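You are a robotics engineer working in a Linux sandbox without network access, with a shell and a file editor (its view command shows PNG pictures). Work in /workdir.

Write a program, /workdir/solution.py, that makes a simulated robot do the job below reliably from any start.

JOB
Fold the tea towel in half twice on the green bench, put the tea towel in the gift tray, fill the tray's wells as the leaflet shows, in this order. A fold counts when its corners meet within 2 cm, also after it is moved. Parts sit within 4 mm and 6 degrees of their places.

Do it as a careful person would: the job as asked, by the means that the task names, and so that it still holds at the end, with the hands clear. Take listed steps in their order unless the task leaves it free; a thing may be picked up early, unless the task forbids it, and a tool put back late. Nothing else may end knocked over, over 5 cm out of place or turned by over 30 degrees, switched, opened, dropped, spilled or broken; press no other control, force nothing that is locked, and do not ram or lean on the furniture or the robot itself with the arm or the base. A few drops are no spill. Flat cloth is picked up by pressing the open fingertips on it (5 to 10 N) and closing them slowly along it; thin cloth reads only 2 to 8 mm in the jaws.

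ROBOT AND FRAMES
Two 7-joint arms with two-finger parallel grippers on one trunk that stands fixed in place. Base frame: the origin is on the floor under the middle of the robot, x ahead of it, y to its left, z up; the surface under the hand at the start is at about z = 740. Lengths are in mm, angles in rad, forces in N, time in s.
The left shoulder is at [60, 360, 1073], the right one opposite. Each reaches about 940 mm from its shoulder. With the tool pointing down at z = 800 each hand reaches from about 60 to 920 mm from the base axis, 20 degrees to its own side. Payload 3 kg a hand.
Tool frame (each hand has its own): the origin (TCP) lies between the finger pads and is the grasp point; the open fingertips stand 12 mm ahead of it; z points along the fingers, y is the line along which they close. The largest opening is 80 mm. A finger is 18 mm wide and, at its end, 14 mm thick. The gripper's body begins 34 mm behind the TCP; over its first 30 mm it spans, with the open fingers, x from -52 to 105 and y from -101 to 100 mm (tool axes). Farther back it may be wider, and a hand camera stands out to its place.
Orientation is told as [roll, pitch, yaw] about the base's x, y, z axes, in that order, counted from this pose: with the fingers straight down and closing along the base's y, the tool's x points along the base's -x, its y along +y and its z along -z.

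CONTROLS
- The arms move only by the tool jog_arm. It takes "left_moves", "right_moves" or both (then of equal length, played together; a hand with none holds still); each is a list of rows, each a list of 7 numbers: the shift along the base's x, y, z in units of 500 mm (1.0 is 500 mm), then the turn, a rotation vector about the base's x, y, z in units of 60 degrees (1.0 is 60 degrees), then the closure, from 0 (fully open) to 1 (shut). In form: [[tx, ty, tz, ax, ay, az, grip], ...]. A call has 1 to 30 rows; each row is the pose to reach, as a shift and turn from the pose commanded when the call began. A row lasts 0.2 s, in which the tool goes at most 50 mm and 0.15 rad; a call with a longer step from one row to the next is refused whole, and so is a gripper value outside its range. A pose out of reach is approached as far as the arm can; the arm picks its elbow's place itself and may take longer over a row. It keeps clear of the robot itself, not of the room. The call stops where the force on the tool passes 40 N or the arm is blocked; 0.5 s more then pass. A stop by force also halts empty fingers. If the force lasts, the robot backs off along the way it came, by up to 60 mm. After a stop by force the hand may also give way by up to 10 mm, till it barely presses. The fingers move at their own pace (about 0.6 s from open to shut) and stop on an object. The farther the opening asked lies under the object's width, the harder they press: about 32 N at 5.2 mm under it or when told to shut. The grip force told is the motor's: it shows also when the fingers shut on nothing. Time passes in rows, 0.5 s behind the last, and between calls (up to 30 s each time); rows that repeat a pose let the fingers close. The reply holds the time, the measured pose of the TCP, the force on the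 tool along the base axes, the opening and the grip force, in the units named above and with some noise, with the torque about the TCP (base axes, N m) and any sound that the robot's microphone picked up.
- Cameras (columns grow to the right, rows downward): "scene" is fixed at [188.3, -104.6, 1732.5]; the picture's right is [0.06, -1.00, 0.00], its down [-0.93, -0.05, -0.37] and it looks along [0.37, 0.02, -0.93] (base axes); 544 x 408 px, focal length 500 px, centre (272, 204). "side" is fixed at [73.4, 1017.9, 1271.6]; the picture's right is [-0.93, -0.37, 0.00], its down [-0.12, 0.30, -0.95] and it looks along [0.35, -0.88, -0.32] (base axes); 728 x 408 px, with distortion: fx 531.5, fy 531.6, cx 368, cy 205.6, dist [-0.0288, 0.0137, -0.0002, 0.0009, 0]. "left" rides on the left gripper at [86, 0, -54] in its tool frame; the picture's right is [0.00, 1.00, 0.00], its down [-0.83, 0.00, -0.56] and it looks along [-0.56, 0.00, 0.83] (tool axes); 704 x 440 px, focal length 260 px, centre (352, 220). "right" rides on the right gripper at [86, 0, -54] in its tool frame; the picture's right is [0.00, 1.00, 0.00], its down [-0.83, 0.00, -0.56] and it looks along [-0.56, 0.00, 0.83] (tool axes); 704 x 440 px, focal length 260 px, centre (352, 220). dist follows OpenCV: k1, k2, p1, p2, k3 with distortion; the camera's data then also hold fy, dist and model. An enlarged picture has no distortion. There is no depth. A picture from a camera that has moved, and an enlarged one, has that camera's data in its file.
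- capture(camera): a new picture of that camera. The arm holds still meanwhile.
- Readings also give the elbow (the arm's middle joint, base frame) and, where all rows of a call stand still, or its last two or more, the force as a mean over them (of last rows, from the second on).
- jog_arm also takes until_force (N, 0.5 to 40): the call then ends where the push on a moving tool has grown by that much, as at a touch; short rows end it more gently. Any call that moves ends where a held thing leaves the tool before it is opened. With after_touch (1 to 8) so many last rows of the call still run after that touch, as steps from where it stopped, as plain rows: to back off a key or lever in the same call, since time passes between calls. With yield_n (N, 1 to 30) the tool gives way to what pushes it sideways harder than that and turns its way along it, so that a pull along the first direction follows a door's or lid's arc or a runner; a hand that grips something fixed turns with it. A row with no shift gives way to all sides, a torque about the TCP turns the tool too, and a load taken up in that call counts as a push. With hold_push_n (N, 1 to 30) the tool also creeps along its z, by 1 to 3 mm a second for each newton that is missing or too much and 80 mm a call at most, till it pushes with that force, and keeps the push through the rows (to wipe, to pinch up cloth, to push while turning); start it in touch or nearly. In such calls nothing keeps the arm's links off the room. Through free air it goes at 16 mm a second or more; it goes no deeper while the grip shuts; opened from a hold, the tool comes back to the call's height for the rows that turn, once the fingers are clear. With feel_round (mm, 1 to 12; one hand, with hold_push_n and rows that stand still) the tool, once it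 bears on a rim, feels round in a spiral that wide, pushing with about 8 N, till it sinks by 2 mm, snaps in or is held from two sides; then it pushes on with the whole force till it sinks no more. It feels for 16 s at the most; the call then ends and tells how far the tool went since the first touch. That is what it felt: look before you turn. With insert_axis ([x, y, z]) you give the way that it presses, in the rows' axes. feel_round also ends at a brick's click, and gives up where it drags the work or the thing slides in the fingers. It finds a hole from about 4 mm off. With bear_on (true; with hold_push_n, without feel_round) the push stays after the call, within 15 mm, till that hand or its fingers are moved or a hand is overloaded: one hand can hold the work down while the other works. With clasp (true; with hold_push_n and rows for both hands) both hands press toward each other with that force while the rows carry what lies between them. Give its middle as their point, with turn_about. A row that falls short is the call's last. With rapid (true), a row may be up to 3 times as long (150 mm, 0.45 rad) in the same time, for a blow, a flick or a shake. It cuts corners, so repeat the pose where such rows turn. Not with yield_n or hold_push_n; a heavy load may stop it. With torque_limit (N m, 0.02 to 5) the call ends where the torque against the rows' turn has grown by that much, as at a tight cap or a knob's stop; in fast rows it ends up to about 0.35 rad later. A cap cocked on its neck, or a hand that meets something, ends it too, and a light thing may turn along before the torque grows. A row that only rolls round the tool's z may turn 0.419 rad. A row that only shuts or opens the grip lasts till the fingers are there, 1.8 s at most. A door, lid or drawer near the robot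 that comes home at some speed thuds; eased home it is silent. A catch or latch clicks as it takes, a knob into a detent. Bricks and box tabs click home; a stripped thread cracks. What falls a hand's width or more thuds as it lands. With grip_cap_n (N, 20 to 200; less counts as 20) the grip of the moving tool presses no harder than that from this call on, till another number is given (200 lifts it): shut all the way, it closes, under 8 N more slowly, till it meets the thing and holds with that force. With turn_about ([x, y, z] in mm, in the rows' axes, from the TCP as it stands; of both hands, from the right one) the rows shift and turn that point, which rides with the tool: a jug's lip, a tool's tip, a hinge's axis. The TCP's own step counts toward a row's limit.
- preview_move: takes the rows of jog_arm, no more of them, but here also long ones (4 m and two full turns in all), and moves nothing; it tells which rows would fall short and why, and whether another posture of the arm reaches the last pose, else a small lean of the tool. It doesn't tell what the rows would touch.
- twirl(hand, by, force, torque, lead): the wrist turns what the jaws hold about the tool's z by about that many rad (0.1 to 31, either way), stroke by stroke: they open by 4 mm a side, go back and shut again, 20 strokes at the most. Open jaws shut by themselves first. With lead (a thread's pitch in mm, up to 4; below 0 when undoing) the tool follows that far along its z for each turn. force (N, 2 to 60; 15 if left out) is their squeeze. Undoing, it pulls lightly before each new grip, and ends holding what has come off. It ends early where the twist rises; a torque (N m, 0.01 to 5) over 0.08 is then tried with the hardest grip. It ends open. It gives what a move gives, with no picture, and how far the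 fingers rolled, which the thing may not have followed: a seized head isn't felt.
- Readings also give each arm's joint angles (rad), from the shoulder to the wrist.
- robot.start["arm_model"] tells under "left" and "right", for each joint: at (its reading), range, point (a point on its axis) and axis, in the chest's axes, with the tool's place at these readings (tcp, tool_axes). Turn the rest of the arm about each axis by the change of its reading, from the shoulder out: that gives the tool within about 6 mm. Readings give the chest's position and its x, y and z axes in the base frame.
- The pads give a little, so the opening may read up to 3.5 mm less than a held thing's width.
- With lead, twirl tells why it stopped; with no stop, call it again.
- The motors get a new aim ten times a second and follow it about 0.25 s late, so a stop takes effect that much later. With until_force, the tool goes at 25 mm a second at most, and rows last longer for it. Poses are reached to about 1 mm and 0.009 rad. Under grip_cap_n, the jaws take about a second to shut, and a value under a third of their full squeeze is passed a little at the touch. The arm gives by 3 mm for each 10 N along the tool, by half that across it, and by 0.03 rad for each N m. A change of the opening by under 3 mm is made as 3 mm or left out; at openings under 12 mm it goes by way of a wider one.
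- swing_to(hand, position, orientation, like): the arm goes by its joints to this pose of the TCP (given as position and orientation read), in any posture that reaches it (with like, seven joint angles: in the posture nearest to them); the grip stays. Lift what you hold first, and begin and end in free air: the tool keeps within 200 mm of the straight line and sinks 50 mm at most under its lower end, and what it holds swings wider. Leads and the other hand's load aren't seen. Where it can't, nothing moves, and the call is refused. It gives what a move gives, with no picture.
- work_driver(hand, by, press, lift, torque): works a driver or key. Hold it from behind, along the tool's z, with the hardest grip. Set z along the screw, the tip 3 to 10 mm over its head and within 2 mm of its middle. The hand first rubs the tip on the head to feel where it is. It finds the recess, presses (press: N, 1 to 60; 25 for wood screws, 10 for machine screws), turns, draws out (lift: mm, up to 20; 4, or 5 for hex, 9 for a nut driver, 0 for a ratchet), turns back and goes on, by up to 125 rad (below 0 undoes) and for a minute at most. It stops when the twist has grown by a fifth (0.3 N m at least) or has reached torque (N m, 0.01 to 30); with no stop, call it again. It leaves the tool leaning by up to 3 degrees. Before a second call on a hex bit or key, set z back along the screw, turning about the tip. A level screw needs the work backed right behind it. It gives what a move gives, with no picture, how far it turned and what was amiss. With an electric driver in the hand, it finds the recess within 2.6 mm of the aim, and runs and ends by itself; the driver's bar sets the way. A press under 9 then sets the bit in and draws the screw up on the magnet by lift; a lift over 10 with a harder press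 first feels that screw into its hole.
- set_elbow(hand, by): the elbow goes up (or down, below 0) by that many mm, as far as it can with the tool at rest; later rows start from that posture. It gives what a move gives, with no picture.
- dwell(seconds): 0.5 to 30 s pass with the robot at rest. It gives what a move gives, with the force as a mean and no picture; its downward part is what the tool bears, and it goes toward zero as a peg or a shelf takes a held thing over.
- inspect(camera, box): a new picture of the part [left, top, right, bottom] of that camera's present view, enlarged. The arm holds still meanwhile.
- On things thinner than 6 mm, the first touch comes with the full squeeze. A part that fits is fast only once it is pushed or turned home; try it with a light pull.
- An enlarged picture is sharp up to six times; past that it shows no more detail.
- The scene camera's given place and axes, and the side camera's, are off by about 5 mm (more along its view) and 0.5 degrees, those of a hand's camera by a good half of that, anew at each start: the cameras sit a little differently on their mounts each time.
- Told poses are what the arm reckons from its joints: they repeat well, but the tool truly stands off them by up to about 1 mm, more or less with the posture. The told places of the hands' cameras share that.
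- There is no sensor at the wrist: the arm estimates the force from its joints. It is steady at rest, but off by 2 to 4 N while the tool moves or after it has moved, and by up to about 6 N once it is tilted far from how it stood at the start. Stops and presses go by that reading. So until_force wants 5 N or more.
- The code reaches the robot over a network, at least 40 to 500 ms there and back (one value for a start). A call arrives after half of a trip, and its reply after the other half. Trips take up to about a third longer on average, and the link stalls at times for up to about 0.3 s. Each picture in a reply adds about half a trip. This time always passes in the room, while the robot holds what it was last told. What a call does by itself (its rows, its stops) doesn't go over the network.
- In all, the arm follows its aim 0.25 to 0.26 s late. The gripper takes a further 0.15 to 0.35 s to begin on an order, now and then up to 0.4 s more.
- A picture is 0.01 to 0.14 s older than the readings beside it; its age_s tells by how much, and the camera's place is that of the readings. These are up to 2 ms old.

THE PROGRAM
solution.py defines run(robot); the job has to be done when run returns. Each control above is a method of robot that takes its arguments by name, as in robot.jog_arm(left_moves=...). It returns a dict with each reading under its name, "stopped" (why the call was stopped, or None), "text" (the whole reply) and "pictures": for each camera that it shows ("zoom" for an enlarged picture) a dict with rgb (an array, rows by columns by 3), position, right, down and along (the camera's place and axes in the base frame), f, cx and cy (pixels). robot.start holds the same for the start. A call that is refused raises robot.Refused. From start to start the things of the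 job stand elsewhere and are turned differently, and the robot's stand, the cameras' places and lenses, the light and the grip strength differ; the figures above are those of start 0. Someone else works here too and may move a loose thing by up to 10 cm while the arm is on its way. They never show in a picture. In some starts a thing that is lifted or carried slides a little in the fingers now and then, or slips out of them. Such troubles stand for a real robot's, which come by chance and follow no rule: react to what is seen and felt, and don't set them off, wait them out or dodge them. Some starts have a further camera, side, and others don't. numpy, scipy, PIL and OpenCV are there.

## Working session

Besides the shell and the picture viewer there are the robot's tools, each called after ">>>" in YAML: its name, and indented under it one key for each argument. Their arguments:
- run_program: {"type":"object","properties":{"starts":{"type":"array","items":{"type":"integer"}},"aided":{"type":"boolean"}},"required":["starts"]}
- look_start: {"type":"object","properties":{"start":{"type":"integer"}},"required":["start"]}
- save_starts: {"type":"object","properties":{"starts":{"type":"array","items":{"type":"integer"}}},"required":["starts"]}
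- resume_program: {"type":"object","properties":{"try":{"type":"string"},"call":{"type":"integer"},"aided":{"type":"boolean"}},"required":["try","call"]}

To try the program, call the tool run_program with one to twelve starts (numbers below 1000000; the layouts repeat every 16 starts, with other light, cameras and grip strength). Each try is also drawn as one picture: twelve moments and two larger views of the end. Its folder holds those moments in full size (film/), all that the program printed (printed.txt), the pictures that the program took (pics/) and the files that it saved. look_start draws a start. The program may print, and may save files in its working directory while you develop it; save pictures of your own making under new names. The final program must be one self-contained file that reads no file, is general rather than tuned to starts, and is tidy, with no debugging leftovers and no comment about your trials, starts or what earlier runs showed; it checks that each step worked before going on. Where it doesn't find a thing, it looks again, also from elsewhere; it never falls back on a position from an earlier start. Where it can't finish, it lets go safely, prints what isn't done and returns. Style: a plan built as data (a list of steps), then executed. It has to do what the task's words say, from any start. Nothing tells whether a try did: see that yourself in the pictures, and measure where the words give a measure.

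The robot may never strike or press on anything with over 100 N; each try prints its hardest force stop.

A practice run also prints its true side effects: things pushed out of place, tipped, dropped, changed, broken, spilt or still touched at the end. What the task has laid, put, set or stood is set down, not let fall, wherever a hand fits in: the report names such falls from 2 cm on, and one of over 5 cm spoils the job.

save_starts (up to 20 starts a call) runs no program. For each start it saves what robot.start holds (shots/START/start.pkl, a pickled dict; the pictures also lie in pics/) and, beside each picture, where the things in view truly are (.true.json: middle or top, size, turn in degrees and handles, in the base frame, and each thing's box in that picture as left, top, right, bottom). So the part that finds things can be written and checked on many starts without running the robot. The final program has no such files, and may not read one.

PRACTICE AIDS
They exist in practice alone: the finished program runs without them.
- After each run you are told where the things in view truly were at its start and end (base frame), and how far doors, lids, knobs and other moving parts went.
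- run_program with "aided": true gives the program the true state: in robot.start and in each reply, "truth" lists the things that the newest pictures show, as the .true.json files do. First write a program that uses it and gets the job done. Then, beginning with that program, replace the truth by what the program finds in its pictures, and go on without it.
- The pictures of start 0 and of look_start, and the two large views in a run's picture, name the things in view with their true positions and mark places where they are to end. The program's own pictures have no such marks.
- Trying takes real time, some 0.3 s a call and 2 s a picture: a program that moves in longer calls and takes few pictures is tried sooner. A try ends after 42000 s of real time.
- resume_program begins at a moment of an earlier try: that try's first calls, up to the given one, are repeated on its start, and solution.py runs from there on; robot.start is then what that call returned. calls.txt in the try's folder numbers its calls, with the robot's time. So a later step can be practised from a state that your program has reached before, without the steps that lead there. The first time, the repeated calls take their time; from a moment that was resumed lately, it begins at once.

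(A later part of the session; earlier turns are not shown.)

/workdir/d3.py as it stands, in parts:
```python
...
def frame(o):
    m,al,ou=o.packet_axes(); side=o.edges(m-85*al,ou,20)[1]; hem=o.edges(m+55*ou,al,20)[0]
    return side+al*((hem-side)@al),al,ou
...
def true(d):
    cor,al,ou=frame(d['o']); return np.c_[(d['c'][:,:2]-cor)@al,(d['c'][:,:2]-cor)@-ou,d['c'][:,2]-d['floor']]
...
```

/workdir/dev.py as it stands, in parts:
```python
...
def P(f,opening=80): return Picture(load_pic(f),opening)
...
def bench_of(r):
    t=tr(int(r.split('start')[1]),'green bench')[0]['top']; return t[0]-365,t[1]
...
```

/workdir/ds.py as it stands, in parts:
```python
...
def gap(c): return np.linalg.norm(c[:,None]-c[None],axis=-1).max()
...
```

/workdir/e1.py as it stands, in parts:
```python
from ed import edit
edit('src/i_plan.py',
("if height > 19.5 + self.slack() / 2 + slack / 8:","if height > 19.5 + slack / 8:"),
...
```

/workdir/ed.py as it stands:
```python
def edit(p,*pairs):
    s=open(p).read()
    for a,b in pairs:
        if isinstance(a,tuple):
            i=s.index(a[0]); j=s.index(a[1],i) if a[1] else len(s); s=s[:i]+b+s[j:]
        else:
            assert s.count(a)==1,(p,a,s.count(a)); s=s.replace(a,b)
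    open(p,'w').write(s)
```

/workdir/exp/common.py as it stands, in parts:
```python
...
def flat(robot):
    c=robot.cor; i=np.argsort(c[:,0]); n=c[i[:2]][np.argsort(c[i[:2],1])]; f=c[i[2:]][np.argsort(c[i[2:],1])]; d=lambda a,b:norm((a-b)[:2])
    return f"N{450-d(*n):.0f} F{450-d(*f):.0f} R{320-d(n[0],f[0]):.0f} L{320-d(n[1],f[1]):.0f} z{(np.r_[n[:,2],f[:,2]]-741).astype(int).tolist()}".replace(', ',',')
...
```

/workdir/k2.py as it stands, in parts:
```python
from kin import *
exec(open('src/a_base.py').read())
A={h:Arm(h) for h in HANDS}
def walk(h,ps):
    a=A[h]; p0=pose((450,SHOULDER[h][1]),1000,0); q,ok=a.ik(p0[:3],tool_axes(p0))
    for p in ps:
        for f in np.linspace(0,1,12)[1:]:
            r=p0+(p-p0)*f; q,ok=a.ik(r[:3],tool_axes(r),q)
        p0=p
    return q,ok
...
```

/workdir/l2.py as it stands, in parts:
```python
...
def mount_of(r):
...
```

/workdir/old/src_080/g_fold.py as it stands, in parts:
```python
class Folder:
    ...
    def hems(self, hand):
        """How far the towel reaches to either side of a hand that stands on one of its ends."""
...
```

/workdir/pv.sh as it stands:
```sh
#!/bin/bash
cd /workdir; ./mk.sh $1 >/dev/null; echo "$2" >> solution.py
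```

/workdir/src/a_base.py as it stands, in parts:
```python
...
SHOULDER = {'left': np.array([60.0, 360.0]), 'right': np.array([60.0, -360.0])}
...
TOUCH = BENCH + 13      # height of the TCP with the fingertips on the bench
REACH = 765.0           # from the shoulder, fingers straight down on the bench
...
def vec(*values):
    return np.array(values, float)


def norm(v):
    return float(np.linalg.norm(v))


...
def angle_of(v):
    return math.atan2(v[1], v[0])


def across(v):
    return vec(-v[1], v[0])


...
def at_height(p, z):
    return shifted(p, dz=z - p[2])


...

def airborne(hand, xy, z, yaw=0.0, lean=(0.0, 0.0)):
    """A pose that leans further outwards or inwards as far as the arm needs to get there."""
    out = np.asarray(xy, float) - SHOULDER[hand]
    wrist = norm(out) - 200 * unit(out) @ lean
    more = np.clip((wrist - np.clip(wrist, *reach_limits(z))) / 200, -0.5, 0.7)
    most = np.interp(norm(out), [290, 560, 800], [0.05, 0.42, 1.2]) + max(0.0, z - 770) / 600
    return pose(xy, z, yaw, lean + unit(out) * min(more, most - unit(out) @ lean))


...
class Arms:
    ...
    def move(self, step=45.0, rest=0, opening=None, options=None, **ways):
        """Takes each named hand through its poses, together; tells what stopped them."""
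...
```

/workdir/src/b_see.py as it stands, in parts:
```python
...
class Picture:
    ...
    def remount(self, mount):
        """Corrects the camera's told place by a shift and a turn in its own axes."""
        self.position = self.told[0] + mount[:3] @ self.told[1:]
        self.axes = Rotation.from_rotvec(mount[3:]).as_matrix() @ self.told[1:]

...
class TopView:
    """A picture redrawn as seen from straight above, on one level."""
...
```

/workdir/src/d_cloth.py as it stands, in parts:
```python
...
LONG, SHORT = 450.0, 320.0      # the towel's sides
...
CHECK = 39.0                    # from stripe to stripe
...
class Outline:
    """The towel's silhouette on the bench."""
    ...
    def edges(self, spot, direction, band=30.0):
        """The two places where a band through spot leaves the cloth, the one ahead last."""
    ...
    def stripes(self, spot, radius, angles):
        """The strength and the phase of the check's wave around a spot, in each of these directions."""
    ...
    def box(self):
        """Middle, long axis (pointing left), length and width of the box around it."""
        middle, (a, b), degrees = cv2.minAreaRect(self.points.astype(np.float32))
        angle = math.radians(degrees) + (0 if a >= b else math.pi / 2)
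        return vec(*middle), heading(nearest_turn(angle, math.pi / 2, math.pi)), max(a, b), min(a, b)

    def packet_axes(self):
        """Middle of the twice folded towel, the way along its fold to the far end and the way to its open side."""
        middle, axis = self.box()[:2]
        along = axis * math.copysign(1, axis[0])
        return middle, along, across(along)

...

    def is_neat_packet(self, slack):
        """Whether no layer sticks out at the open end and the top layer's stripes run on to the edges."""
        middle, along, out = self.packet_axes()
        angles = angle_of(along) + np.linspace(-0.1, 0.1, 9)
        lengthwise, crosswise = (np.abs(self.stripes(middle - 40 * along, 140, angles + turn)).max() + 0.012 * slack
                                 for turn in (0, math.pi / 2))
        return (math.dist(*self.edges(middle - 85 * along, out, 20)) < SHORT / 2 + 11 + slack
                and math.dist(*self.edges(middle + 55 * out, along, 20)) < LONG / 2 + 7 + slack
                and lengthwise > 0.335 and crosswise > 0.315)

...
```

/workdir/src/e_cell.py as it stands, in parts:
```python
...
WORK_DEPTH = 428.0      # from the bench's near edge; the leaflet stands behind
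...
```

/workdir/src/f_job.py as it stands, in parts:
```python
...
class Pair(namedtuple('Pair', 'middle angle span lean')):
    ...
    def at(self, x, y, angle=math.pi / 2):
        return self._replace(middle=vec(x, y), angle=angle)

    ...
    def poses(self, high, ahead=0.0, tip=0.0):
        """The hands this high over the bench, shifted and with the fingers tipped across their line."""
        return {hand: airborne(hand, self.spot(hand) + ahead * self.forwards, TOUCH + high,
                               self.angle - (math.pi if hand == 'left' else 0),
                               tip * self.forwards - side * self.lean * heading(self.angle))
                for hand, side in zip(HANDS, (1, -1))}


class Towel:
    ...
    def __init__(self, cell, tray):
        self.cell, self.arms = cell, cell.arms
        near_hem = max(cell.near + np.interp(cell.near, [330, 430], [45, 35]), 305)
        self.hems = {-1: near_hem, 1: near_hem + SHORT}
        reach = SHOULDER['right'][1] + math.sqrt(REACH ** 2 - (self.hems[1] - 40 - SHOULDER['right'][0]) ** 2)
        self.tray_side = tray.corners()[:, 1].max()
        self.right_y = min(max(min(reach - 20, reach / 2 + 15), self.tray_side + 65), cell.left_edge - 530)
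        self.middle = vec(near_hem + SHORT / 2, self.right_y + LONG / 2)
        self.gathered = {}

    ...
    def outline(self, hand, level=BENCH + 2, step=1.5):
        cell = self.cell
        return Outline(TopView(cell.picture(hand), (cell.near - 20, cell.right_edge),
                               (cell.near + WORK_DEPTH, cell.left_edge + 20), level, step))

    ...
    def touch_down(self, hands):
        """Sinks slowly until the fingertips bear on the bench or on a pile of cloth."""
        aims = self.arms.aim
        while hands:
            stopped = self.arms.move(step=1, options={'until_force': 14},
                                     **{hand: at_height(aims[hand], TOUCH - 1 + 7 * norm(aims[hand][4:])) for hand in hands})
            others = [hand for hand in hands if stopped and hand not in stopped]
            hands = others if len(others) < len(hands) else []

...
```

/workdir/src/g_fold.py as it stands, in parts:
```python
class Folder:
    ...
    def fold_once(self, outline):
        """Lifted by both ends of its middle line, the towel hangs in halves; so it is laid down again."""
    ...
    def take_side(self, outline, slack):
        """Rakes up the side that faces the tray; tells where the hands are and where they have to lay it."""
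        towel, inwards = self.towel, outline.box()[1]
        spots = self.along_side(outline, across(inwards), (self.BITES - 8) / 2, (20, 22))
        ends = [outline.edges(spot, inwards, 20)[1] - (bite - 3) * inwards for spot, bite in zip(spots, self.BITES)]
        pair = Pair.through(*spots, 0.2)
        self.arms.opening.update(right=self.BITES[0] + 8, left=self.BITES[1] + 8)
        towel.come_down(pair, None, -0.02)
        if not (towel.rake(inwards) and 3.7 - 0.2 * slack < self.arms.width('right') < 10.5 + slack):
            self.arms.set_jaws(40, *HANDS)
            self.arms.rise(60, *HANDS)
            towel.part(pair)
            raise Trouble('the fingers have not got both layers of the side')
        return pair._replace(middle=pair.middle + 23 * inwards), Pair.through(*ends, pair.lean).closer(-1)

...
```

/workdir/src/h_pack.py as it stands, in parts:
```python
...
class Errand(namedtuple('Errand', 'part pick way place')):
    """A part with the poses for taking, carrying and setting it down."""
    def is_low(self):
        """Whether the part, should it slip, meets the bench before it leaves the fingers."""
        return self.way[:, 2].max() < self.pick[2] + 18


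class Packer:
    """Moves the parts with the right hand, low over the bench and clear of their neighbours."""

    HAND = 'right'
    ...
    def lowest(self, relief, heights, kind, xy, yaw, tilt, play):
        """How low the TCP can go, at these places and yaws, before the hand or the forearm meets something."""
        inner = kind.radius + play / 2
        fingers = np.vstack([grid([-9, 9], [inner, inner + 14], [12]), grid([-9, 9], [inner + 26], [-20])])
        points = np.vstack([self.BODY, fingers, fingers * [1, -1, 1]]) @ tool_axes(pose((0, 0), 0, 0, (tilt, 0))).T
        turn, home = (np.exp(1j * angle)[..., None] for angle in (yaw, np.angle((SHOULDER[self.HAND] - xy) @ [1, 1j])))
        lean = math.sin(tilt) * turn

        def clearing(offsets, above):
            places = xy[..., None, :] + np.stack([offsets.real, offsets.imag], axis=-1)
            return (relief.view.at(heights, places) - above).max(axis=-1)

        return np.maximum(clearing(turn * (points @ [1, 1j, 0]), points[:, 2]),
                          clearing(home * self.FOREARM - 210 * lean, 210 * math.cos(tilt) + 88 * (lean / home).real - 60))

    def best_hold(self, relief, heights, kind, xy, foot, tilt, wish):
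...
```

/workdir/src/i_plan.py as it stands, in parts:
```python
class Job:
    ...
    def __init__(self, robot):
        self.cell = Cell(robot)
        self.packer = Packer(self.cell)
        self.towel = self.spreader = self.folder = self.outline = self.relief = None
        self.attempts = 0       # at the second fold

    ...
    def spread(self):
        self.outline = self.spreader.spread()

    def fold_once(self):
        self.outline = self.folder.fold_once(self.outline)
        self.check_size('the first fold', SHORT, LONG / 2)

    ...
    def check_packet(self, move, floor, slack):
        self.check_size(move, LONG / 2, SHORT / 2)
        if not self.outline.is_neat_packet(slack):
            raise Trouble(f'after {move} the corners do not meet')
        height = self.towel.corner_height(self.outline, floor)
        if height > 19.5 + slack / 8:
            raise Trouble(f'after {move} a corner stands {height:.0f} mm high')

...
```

View /workdir/v/a.png

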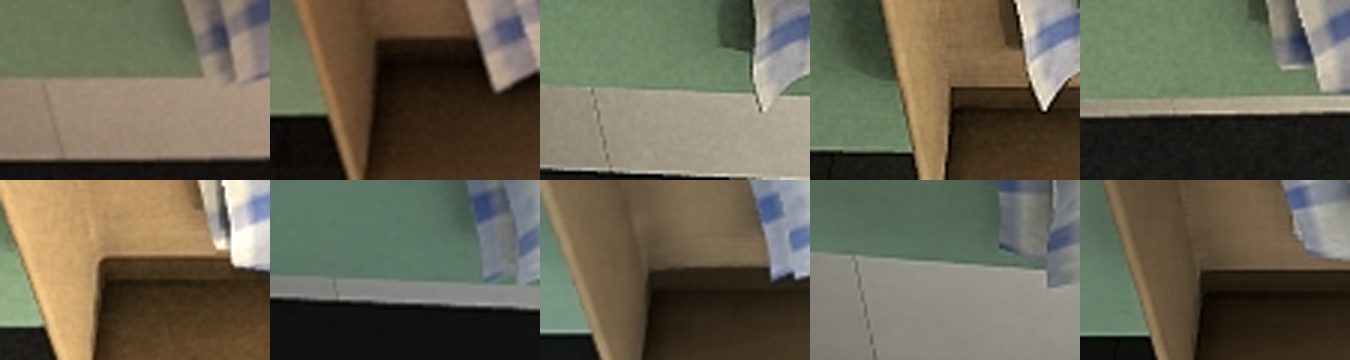

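```bash
cd /workdir && python - <<'E'
from ed import edit
edit('src/d_cloth.py',("""    def is_neat_packet(self, slack):
""","""    def pattern(self, ways, insets):
        \"\"\"The check's waves at the spot that lies so far inside the two edges from which these ways lead.\"\"\"
        spot = self.middle
        for way in *ways, ways[0]:
            spot = self.edges(spot, way, 20)[0] + 30 * way
        return self.stripes(spot + (vec(*insets) - 30) @ ways, 65, vec(*map(angle_of, ways)))

    def top_layer_shift(self, flat):
        \"\"\"How far the packet's top corner, which was the flat towel's near right one, is from its place.\"\"\"
        axis, (_, along, out) = flat.box()[1], self.packet_axes()
        waves = self.pattern((along, -out), (55, 65)) / flat.pattern((axis, -across(axis)), (54, 56))
        return np.angle(waves) * CHECK / (2 * math.pi)

    def is_neat_packet(self, slack):
"""),("SHORT / 2 + 11 + slack","SHORT / 2 + 11.5 + slack"))
E
cat > d6.py <<'E'
import ds
ds.D[:]=[d for d in ds.D if d['n'][:3]>='162']
from d3 import *
F={r['n']:r for r in pickle.load(open('v/F.pkl','rb'))}; R=[]
for d in D:
    p=P(d['flat'][0]); p.remount(d['mount']); near,by=bench_of(d['n'].split('#')[0].replace('_','_start'))
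    fl=Outline(TopView(p,(near-20,by-300),(near+WORK_DEPTH,by+660),742,1.5))
    R.append((d['n'],gap(d['c']),d['o'].top_layer_shift(fl),F[d['n']]['t']-(7,15),F[d['n']]['neat']))
pickle.dump(R,open('v/R.pkl','wb'))
e=np.array([r[2]-r[3] for r in R if r[1]<30]); print(np.median(e,0),e.std(0))
for t in False,True: print(' '.join(f"{r[1]:.0f}{'' if r[4] else '-'}:({r[2][0]:.0f},{r[2][1]:.0f})" for r in sorted(R,key=lambda r:r[1]) if (r[0][-1]=='t')==t))
E
python d6.py
```

```text
[1.07794614 1.30181807] [5.77981581 3.36842942]
10:(2,2) 11:(-0,-1) 11:(-1,2) 11:(-3,3) 11:(-1,-0) 12:(-4,1) 13:(-3,4) 14:(-3,4) 14:(1,-2) 15-:(-3,-2) 15-:(-1,-2) 15:(-1,-2) 15:(0,-1) 16:(-3,3) 16:(-2,6) 16:(-2,2) 16:(3,3) 16-:(-1,3) 16:(0,-0) 16-:(1,5) 16:(3,2) 16:(-0,3) 16-:(-3,2) 17:(-1,3) 17:(5,2) 17:(0,4) 17:(4,4) 18-:(4,6) 18:(-2,9) 18:(2,12) 19-:(3,17) 19-:(5,-4) 20-:(9,10) 20:(-2,10) 20-:(-2,3) 21-:(3,2) 21:(-1,-2) 22:(-1,6) 22-:(-2,5) 22:(-1,1) 23-:(2,12) 25-:(5,15) 25-:(-4,16) 26-:(0,5) 31-:(4,-13) 34:(14,-6) 36-:(-2,15) 37-:(0,11) 45-:(-2,6) 54-:(-5,-17) 67-:(8,7)
6:(3,-2) 7:(1,-6) 8:(-0,-2) 10:(4,-5) 11:(3,-1) 11:(2,-5) 12:(0,-2) 12:(4,3) 13-:(4,-8) 14:(2,6) 15:(7,4) 16:(1,-1) 16:(10,-5) 16:(3,-0) 16:(9,6) 16:(2,6) 17:(1,4) 17:(2,-4) 17:(9,8) 17:(10,6) 18:(3,14) 19:(1,6) 19:(1,12) 20-:(3,3) 22:(7,8) 23:(4,-2) 24:(8,6) 25-:(15,6) 25:(2,2) 26:(4,8) 26:(19,14) 27-:(-19,15) 28:(5,13) 30-:(12,15) 32:(4,18) 40:(-3,17) 41:(2,8) 53:(-3,17) 68-:(-10,-10)
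```

```bash
cd /workdir && cat > d7.py <<'E'
import ds
ds.D[:]=[d for d in ds.D if d['n'][:3]>='162']
from d3 import *
FL={}
for d in D:
    k=d['flat'][0]
    if k not in FL:
        p=P(k); p.remount(d['mount']); near,by=bench_of(d['n'].split('#')[0].replace('_','_start'))
        fl=Outline(TopView(p,(near-20,by-300),(near+WORK_DEPTH,by+660),742,1.5)); m,ax=fl.box()[:2]; W=np.array([ax,-across(ax)])
        FL[k]=(fl.pattern(W,(54,56)),fl.stripes(m+vec(51.5-LONG/2,53.5-SHORT/2)@W,LONG,vec(*map(angle_of,W))))
    d['fl']=FL[k]
K=CHECK/2/math.pi
e=np.array([np.angle(a/b)*K for a,b in FL.values()]); print('flat',e.mean(0),e.std(0))
def pk(d,search,how):
    o=d['o']; cor,al,ou=frame(o); W=np.array([al,-ou])
    if how:
        s=o.middle
        for way in *W,W[0]: s=o.edges(s,way,20)[0]+30*way
        cor=s-30*W.sum(0)
    s=cor+vec(55,65)@W; r=[]
    for w in W:
        z=o.stripes(s,65,angle_of(w)+np.linspace(-search,search,17)); r.append(z[np.argmax(abs(z))])
    return np.array(r)
E=[d for d in D if gap(d['c'])<27]; T=np.array([true(d) for d in E]); Y=T[:,3,:2]-T[:,:,:2].min(1); tr=np.array([d['floor']>740 for d in E])
for search in 0,.2:
  for how in 0,1:
    Z=np.array([pk(d,search,how) for d in E])
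    for k in 0,1:
        e=np.angle(Z/np.array([d['fl'][k] for d in E])*np.exp(-1j*(Y-(4,8))/K))*K
        print(search,how,k,'bench',e[~tr].mean(0).round(1),e[~tr].std(0).round(1),'tray',e[tr].mean(0).round(1),e[tr].std(0).round(1))
print(Y.mean(0),Y.std(0))
E
python d7.py
```

```text
flat [-0.46269444 -0.25722932] [1.43661676 1.49982846]
0 0 0 bench [-1.   1.5] [2.9 3.3] tray [ 3.  -0.4] [3.2 4.7]
0 0 1 bench [-1.3  1.3] [2.9 3.4] tray [ 2.8 -0.6] [3.4 4.6]
0 1 0 bench [-0.9  1.5] [2.9 3.3] tray [ 3.5 -0.2] [2.5 4.5]
0 1 1 bench [-1.2  1.3] [3.  3.4] tray [ 3.3 -0.4] [2.6 4.5]
0.2 0 0 bench [-0.9  1.5] [2.8 3.3] tray [ 2.9 -0.1] [3.2 4.4]
0.2 0 1 bench [-1.2  1.2] [2.9 3.4] tray [ 2.7 -0.3] [3.4 4.3]
0.2 1 0 bench [-0.8  1.4] [2.9 3.3] tray [3.5 0.2] [2.5 4.3]
0.2 1 1 bench [-1.1  1.2] [2.9 3.3] tray [ 3.2 -0. ] [2.6 4.2]
[ 5.27284964 10.6814114 ] [5.31718954 5.39742024]
```

```bash
cd /workdir && python - <<'E'
from ed import edit
edit('src/d_cloth.py',("(55, 65)","(56, 66)"),("return np.angle(waves) * CHECK / (2 * math.pi)","return norm(np.angle(waves)) * CHECK / (2 * math.pi)"))
edit('src/g_fold.py',("< 10.5 + slack)","< 10.5)"))
edit('src/i_plan.py',("self.folder = self.outline = self.relief = None","self.folder = self.flat = self.outline = self.relief = None"),
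("self.outline = self.spreader.spread()","self.flat = self.spreader.spread()"),("self.folder.fold_once(self.outline)","self.folder.fold_once(self.flat)"),
("if not self.outline.is_neat_packet(slack):","if not self.outline.is_neat_packet(slack) or self.outline.top_layer_shift(self.flat) > 9 + slack / 3:"),
("19.5 + slack / 8","17.5 + slack / 4"))
E
cat mock.py; cat exp/m2.py exp/m1.py
```

```text
# offline smoke test: kinematic robot, flat painted towel that cycles through shapes
import sys,pickle,os,runpy,numpy as np,cv2,math
from scipy.spatial.transform import Rotation as Rot
R0=np.diag([-1.,1.,-1.])
class Refused(Exception): pass
class Mock:
    Refused=Refused
    def __init__(s,shapes):
        s.start=pickle.load(open('/workdir/shots/0/start.pkl','rb')); s.t=0; s.shapes=shapes; s.k=0
        s.p={h:np.array(s.start[h+'_position'],float) for h in('left','right')}; s.R={h:R0.copy() for h in s.p}; s.w={h:80. for h in s.p}; s.hold={h:False for h in s.p}
        s.start['truth']=s.truth()
    def truth(s): return [dict(name='tea towel',own_corners=[[0,0,741]]*4,lies_open=.3,top_z=900)]+[t for t in __import__('json').load(open('/workdir/shots/0/pics/000_scene.true.json'))['things'] if t['name']!='tea towel']
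    def reply(s,stopped=None):
        d=dict(time=s.t,stopped=stopped,text='',pictures={},truth=s.truth())
        for h in s.p: d.update({h+'_position':s.p[h].tolist(),h+'_orientation':Rot.from_matrix(s.R[h]@R0).as_euler('xyz').tolist(),h+'_width':s.w[h],h+'_ft_force':[0,0,0],h+'_torque':[0,0,0],h+'_finger_force':0,h+'_joint angles':[0]*7})
        return d
    def dwell(s,seconds): return s.reply()
    def jog_arm(s,left_moves=None,right_moves=None,**k):
        if left_moves and right_moves: assert len(left_moves)==len(right_moves)
        for h,m in(('left',left_moves),('right',right_moves)):
            if not m: continue
            assert 1<=len(m)<=30; m=np.array(m); lim=3 if k.get('rapid') else 1
            d=np.diff(np.vstack([np.zeros(3),m[:,:3]]),axis=0)*500; assert np.linalg.norm(d,axis=1).max()<=50.01*lim,d
            r=[Rot.identity()]+[Rot.from_rotvec(x*math.pi/3) for x in m[:,3:6]]
            assert max((b*a.inv()).magnitude() for a,b in zip(r,r[1:]))<=0.1501*lim
            s.p[h]=s.p[h]+m[-1,:3]*500; s.R[h]=r[-1].as_matrix()@s.R[h]; w=80*(1-m[-1,6])
            if 'hold_push_n' in k: s.p[h][2]=754
            if s.hold[h] and w>20 and h=='left': s.k+=1
            s.hold[h]=w<3; s.w[h]=max(w,3.0); n=len(m)
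        s.t+=0.2*n+.5; return s.reply('touch' if 'until_force' in k else None)
    def capture(s,camera):
        if camera not in s.p: return dict(pictures={camera:s.start['pictures']['scene']},text='',stopped=None)
        R=s.R[camera]; pos=s.p[camera]+R@[86,0,-54]; ax=[R@v for v in([0,1,0],[-.8253,0,-.5646],[-.5646,0,.8253])]
        v,u=np.indices((440,704)); ray=((u-352)/260)[...,None]*ax[0]+((v-220)/260)[...,None]*ax[1]+ax[2]
        P=pos+ray*((742-pos[2])/np.minimum(ray[...,2:],-1e-3)); x,y=P[...,0],P[...,1]
        im=np.full((440,704,3),120,np.uint8); im[(x>330)&(x<1060)&(abs(y+50)<640)]=(90,115,92)
        cx,cy,a,b,ang=s.shapes[min(s.k,len(s.shapes)-1)]; X=(x-cx)*math.cos(ang)+(y-cy)*math.sin(ang); Y=-(x-cx)*math.sin(ang)+(y-cy)*math.cos(ang)
        m=(abs(X)<a/2)&(abs(Y)<b/2); im[m]=(130,125,118); im[m&((X%40<10)|(Y%40<10))]=(70,80,120)
        return dict(pictures={camera:dict(rgb=im,position=pos,right=ax[0],down=ax[1],along=ax[2],f=260,cx=352,cy=220)},text='',stopped=None)
shapes=eval(sys.argv[1]) if len(sys.argv)>1 else [(500,200,180,300,.3),(500,300,200,400,.4),(500,300,120,350,.1),(510,330,250,450,0),(510,330,320,450,0)]
os.makedirs('/tmp/mk',exist_ok=True); os.chdir('/tmp/mk'); r=Mock(shapes)
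runpy.run_path('/workdir/solution.py')['run'](r); print('mock ok',r.t)
def run(robot):
    robot,j,true=resumed(robot,330,-50); t=j.towel; j.relief=namedtuple('R','tray')(j.tray); j.attempts=9
    j.outline=t.overview(vec(450,30))
    try: j.fold_again()
    except Trouble as e: __import__('sys').stdout.write(str(e)+'\n')
    __import__('sys').stdout.write(f'{t.corner_height(j.outline,BENCH)}\n')
def run(robot):
    robot,j,true=resumed(robot,330,-50); t,s=j.towel,j.spreader
    s.lay_afresh(t.find(),0); s.turn_over(t.find(),0); s.shake_out(t.find(),1)
    j.spread()
```

```bash
cd /workdir && sed -i 's/j.outline=t.overview(vec(450,30))/j.flat=j.outline=t.overview(vec(450,30))/' exp/m2.py && ./pv.sh m2 "PAR={}"; python mock.py "[(450,30,228,322,0),(450,110,228,164,0)]" | tail -5; cat src/[a-y]_*.py > solution.py; python - <<'E'
import ast,re,collections
s=open('/workdir/solution.py').read(); t=ast.parse(s); words=collections.Counter(re.findall(r'\w+',s))
names=[n.name for n in ast.walk(t) if isinstance(n,(ast.FunctionDef,ast.ClassDef))]+[n.id for n in ast.walk(t) if isinstance(n,ast.Name) and isinstance(n.ctx,ast.Store)]+[n.attr for n in ast.walk(t) if isinstance(n,ast.Attribute) and isinstance(n.ctx,ast.Store)]+[a.asname or a.name for n in ast.walk(t) if isinstance(n,(ast.Import,ast.ImportFrom)) for a in n.names]
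print('once:',{n for n in names if words[n]<2})
for f in ast.walk(t):
    if isinstance(f,ast.FunctionDef):
        st={n.id for n in ast.walk(f) if isinstance(n,ast.Name) and isinstance(n.ctx,ast.Store)}|{a.arg for a in f.args.args}; ld={n.id for n in ast.walk(f) if isinstance(n,ast.Name) and isinstance(n.ctx,ast.Load)}
        if st-ld-{'_','self'}: print(f.name,st-ld-{'_','self'})
print([(i+1,len(l)) for i,l in enumerate(s.split('\n')) if len(l)>121],len(s.split('\n')),len(s))
E
awk 'length>121' solution.py
```

```text
after the second fold the corners do not meet
2.2233348234242296
mock ok 44.300000000000004
once: set()
[(451, 125), (841, 125), (976, 126), (1324, 122), (1339, 126), (1485, 122), (1709, 133)] 1760 90303
        if view.at(green, beside + 110 * across(self.along)).sum() > view.at(green, beside - 110 * across(self.along)).sum():
                                     **{hand: at_height(aims[hand], TOUCH - 1 + 7 * norm(aims[hand][4:])) for hand in hands})
        path = self.path_over_edge if way > 0 else functools.partial(self.path, way=vec(way, 0), length=SHORT - 20, drag=drag)
        towel.follow(end.poses(22, -14, 0.2), end.poses(35, -26, 0.2), end.poses(80, -36), step=10, within=40, opening=80)
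        way = vec(0, SHOULDER['right'][1] + math.sqrt((REACH - 10) ** 2 - (far[0] + 30 - SHOULDER['right'][0]) ** 2) - far[1])
                          clearing(home * self.FOREARM - 210 * lean, 210 * math.cos(tilt) + 88 * (lean / home).real - 60))
                self.packer.seat(relief, min(filter(None, errands), key=lambda errand: sum(errand.way[:, 2] - errand.pick[2])), well)
```

```bash
cd /workdir && python - <<'E'
from ed import edit
edit('src/c_parts.py',("""        if view.at(green, beside + 110 * across(self.along)).sum() > view.at(green, beside - 110 * across(self.along)).sum():
""","""        left, right = (view.at(green, beside + aside * across(self.along)).sum() for aside in (110, -110))
        if left > right:
"""))
edit('src/a_base.py',("""def airborne(""","""def farthest_left(x, reach=REACH):
    \"\"\"The largest y that the right hand gets to on the bench at this x.\"\"\"
    return SHOULDER['right'][1] + math.sqrt(max(0.0, reach ** 2 - (x - SHOULDER['right'][0]) ** 2))


def airborne("""))
edit('src/f_job.py',("""SHOULDER['right'][1] + math.sqrt(REACH ** 2 - (self.hems[1] - 40 - SHOULDER['right'][0]) ** 2)""","farthest_left(self.hems[1] - 40)"),
("""            stopped = self.arms.move(step=1, options={'until_force': 14},
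                                     **{hand: at_height(aims[hand], TOUCH - 1 + 7 * norm(aims[hand][4:])) for hand in hands})
""","""            ends = {hand: at_height(aims[hand], TOUCH - 1 + 7 * norm(aims[hand][4:])) for hand in hands}
            stopped = self.arms.move(step=1, options={'until_force': 14}, **ends)
"""),
("""        path = self.path_over_edge if way > 0 else functools.partial(self.path, way=vec(way, 0), length=SHORT - 20, drag=drag)
""","""        path = (self.path_over_edge if way > 0
                else functools.partial(self.path, way=vec(way, 0), length=SHORT - 20, drag=drag))
"""))
edit('src/g_fold.py',("""end.poses(80, -36), step=10, within=40, opening=80)""","""end.poses(80, -36),
                     step=10, within=40, opening=80)"""),
("""SHOULDER['right'][1] + math.sqrt((REACH - 10) ** 2 - (far[0] + 30 - SHOULDER['right'][0]) ** 2) - far[1])""","farthest_left(far[0] + 30, REACH - 10) - far[1])"))
edit('src/h_pack.py',("""        return np.maximum(clearing(turn * (points @ [1, 1j, 0]), points[:, 2]),
                          clearing(home * self.FOREARM - 210 * lean, 210 * math.cos(tilt) + 88 * (lean / home).real - 60))
""","""        under_forearm = 210 * math.cos(tilt) + 88 * (lean / home).real - 60
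        return np.maximum(clearing(turn * (points @ [1, 1j, 0]), points[:, 2]),
                          clearing(home * self.FOREARM - 210 * lean, under_forearm))
"""),("""        return self.way[:, 2].max() < self.pick[2] + 18
""","""        return self.way[:, 2].max() < self.pick[2] + 18

    def lifting(self):
        \"\"\"How high the part is carried, summed over its way.\"\"\"
        return sum(self.way[:, 2] - self.pick[2])
"""))
edit('src/i_plan.py',("key=lambda errand: sum(errand.way[:, 2] - errand.pick[2])), well)","key=Errand.lifting), well)"))
E
./pv.sh m1 "PAR={}"; python mock.py "[(510,330,300,430,0)]*3+[(510,330,324,455,0)]" | tail -5; ./pv.sh m2 "PAR={}"; python mock.py "[(450,30,228,322,0),(450,110,228,164,0)]" | tail -5; python - <<'E'
from l2 import *
print(mount_of('166_start161').round(3))
E
cat src/[a-y]_*.py > solution.py; python -m py_compile solution.py; cp -r src old/src_167; diff -r old/src_165 src | grep '^>' | cut -c1-140 | sed -n 1,200p | wc -l; grep -n "PAR\|truth\|open(" solution.py
```

```text
mock ok 101.4
after the second fold the corners do not meet
2.2233348234242296
mock ok 44.300000000000004
[ 4.014e+00 -8.940e-01  7.570e-01  5.000e-03  1.000e-03  0.000e+00]
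60
1126:                if taut > 470 and self.turn_open(outline, tip):
1175:    def turn_open(self, outline, corner):
```

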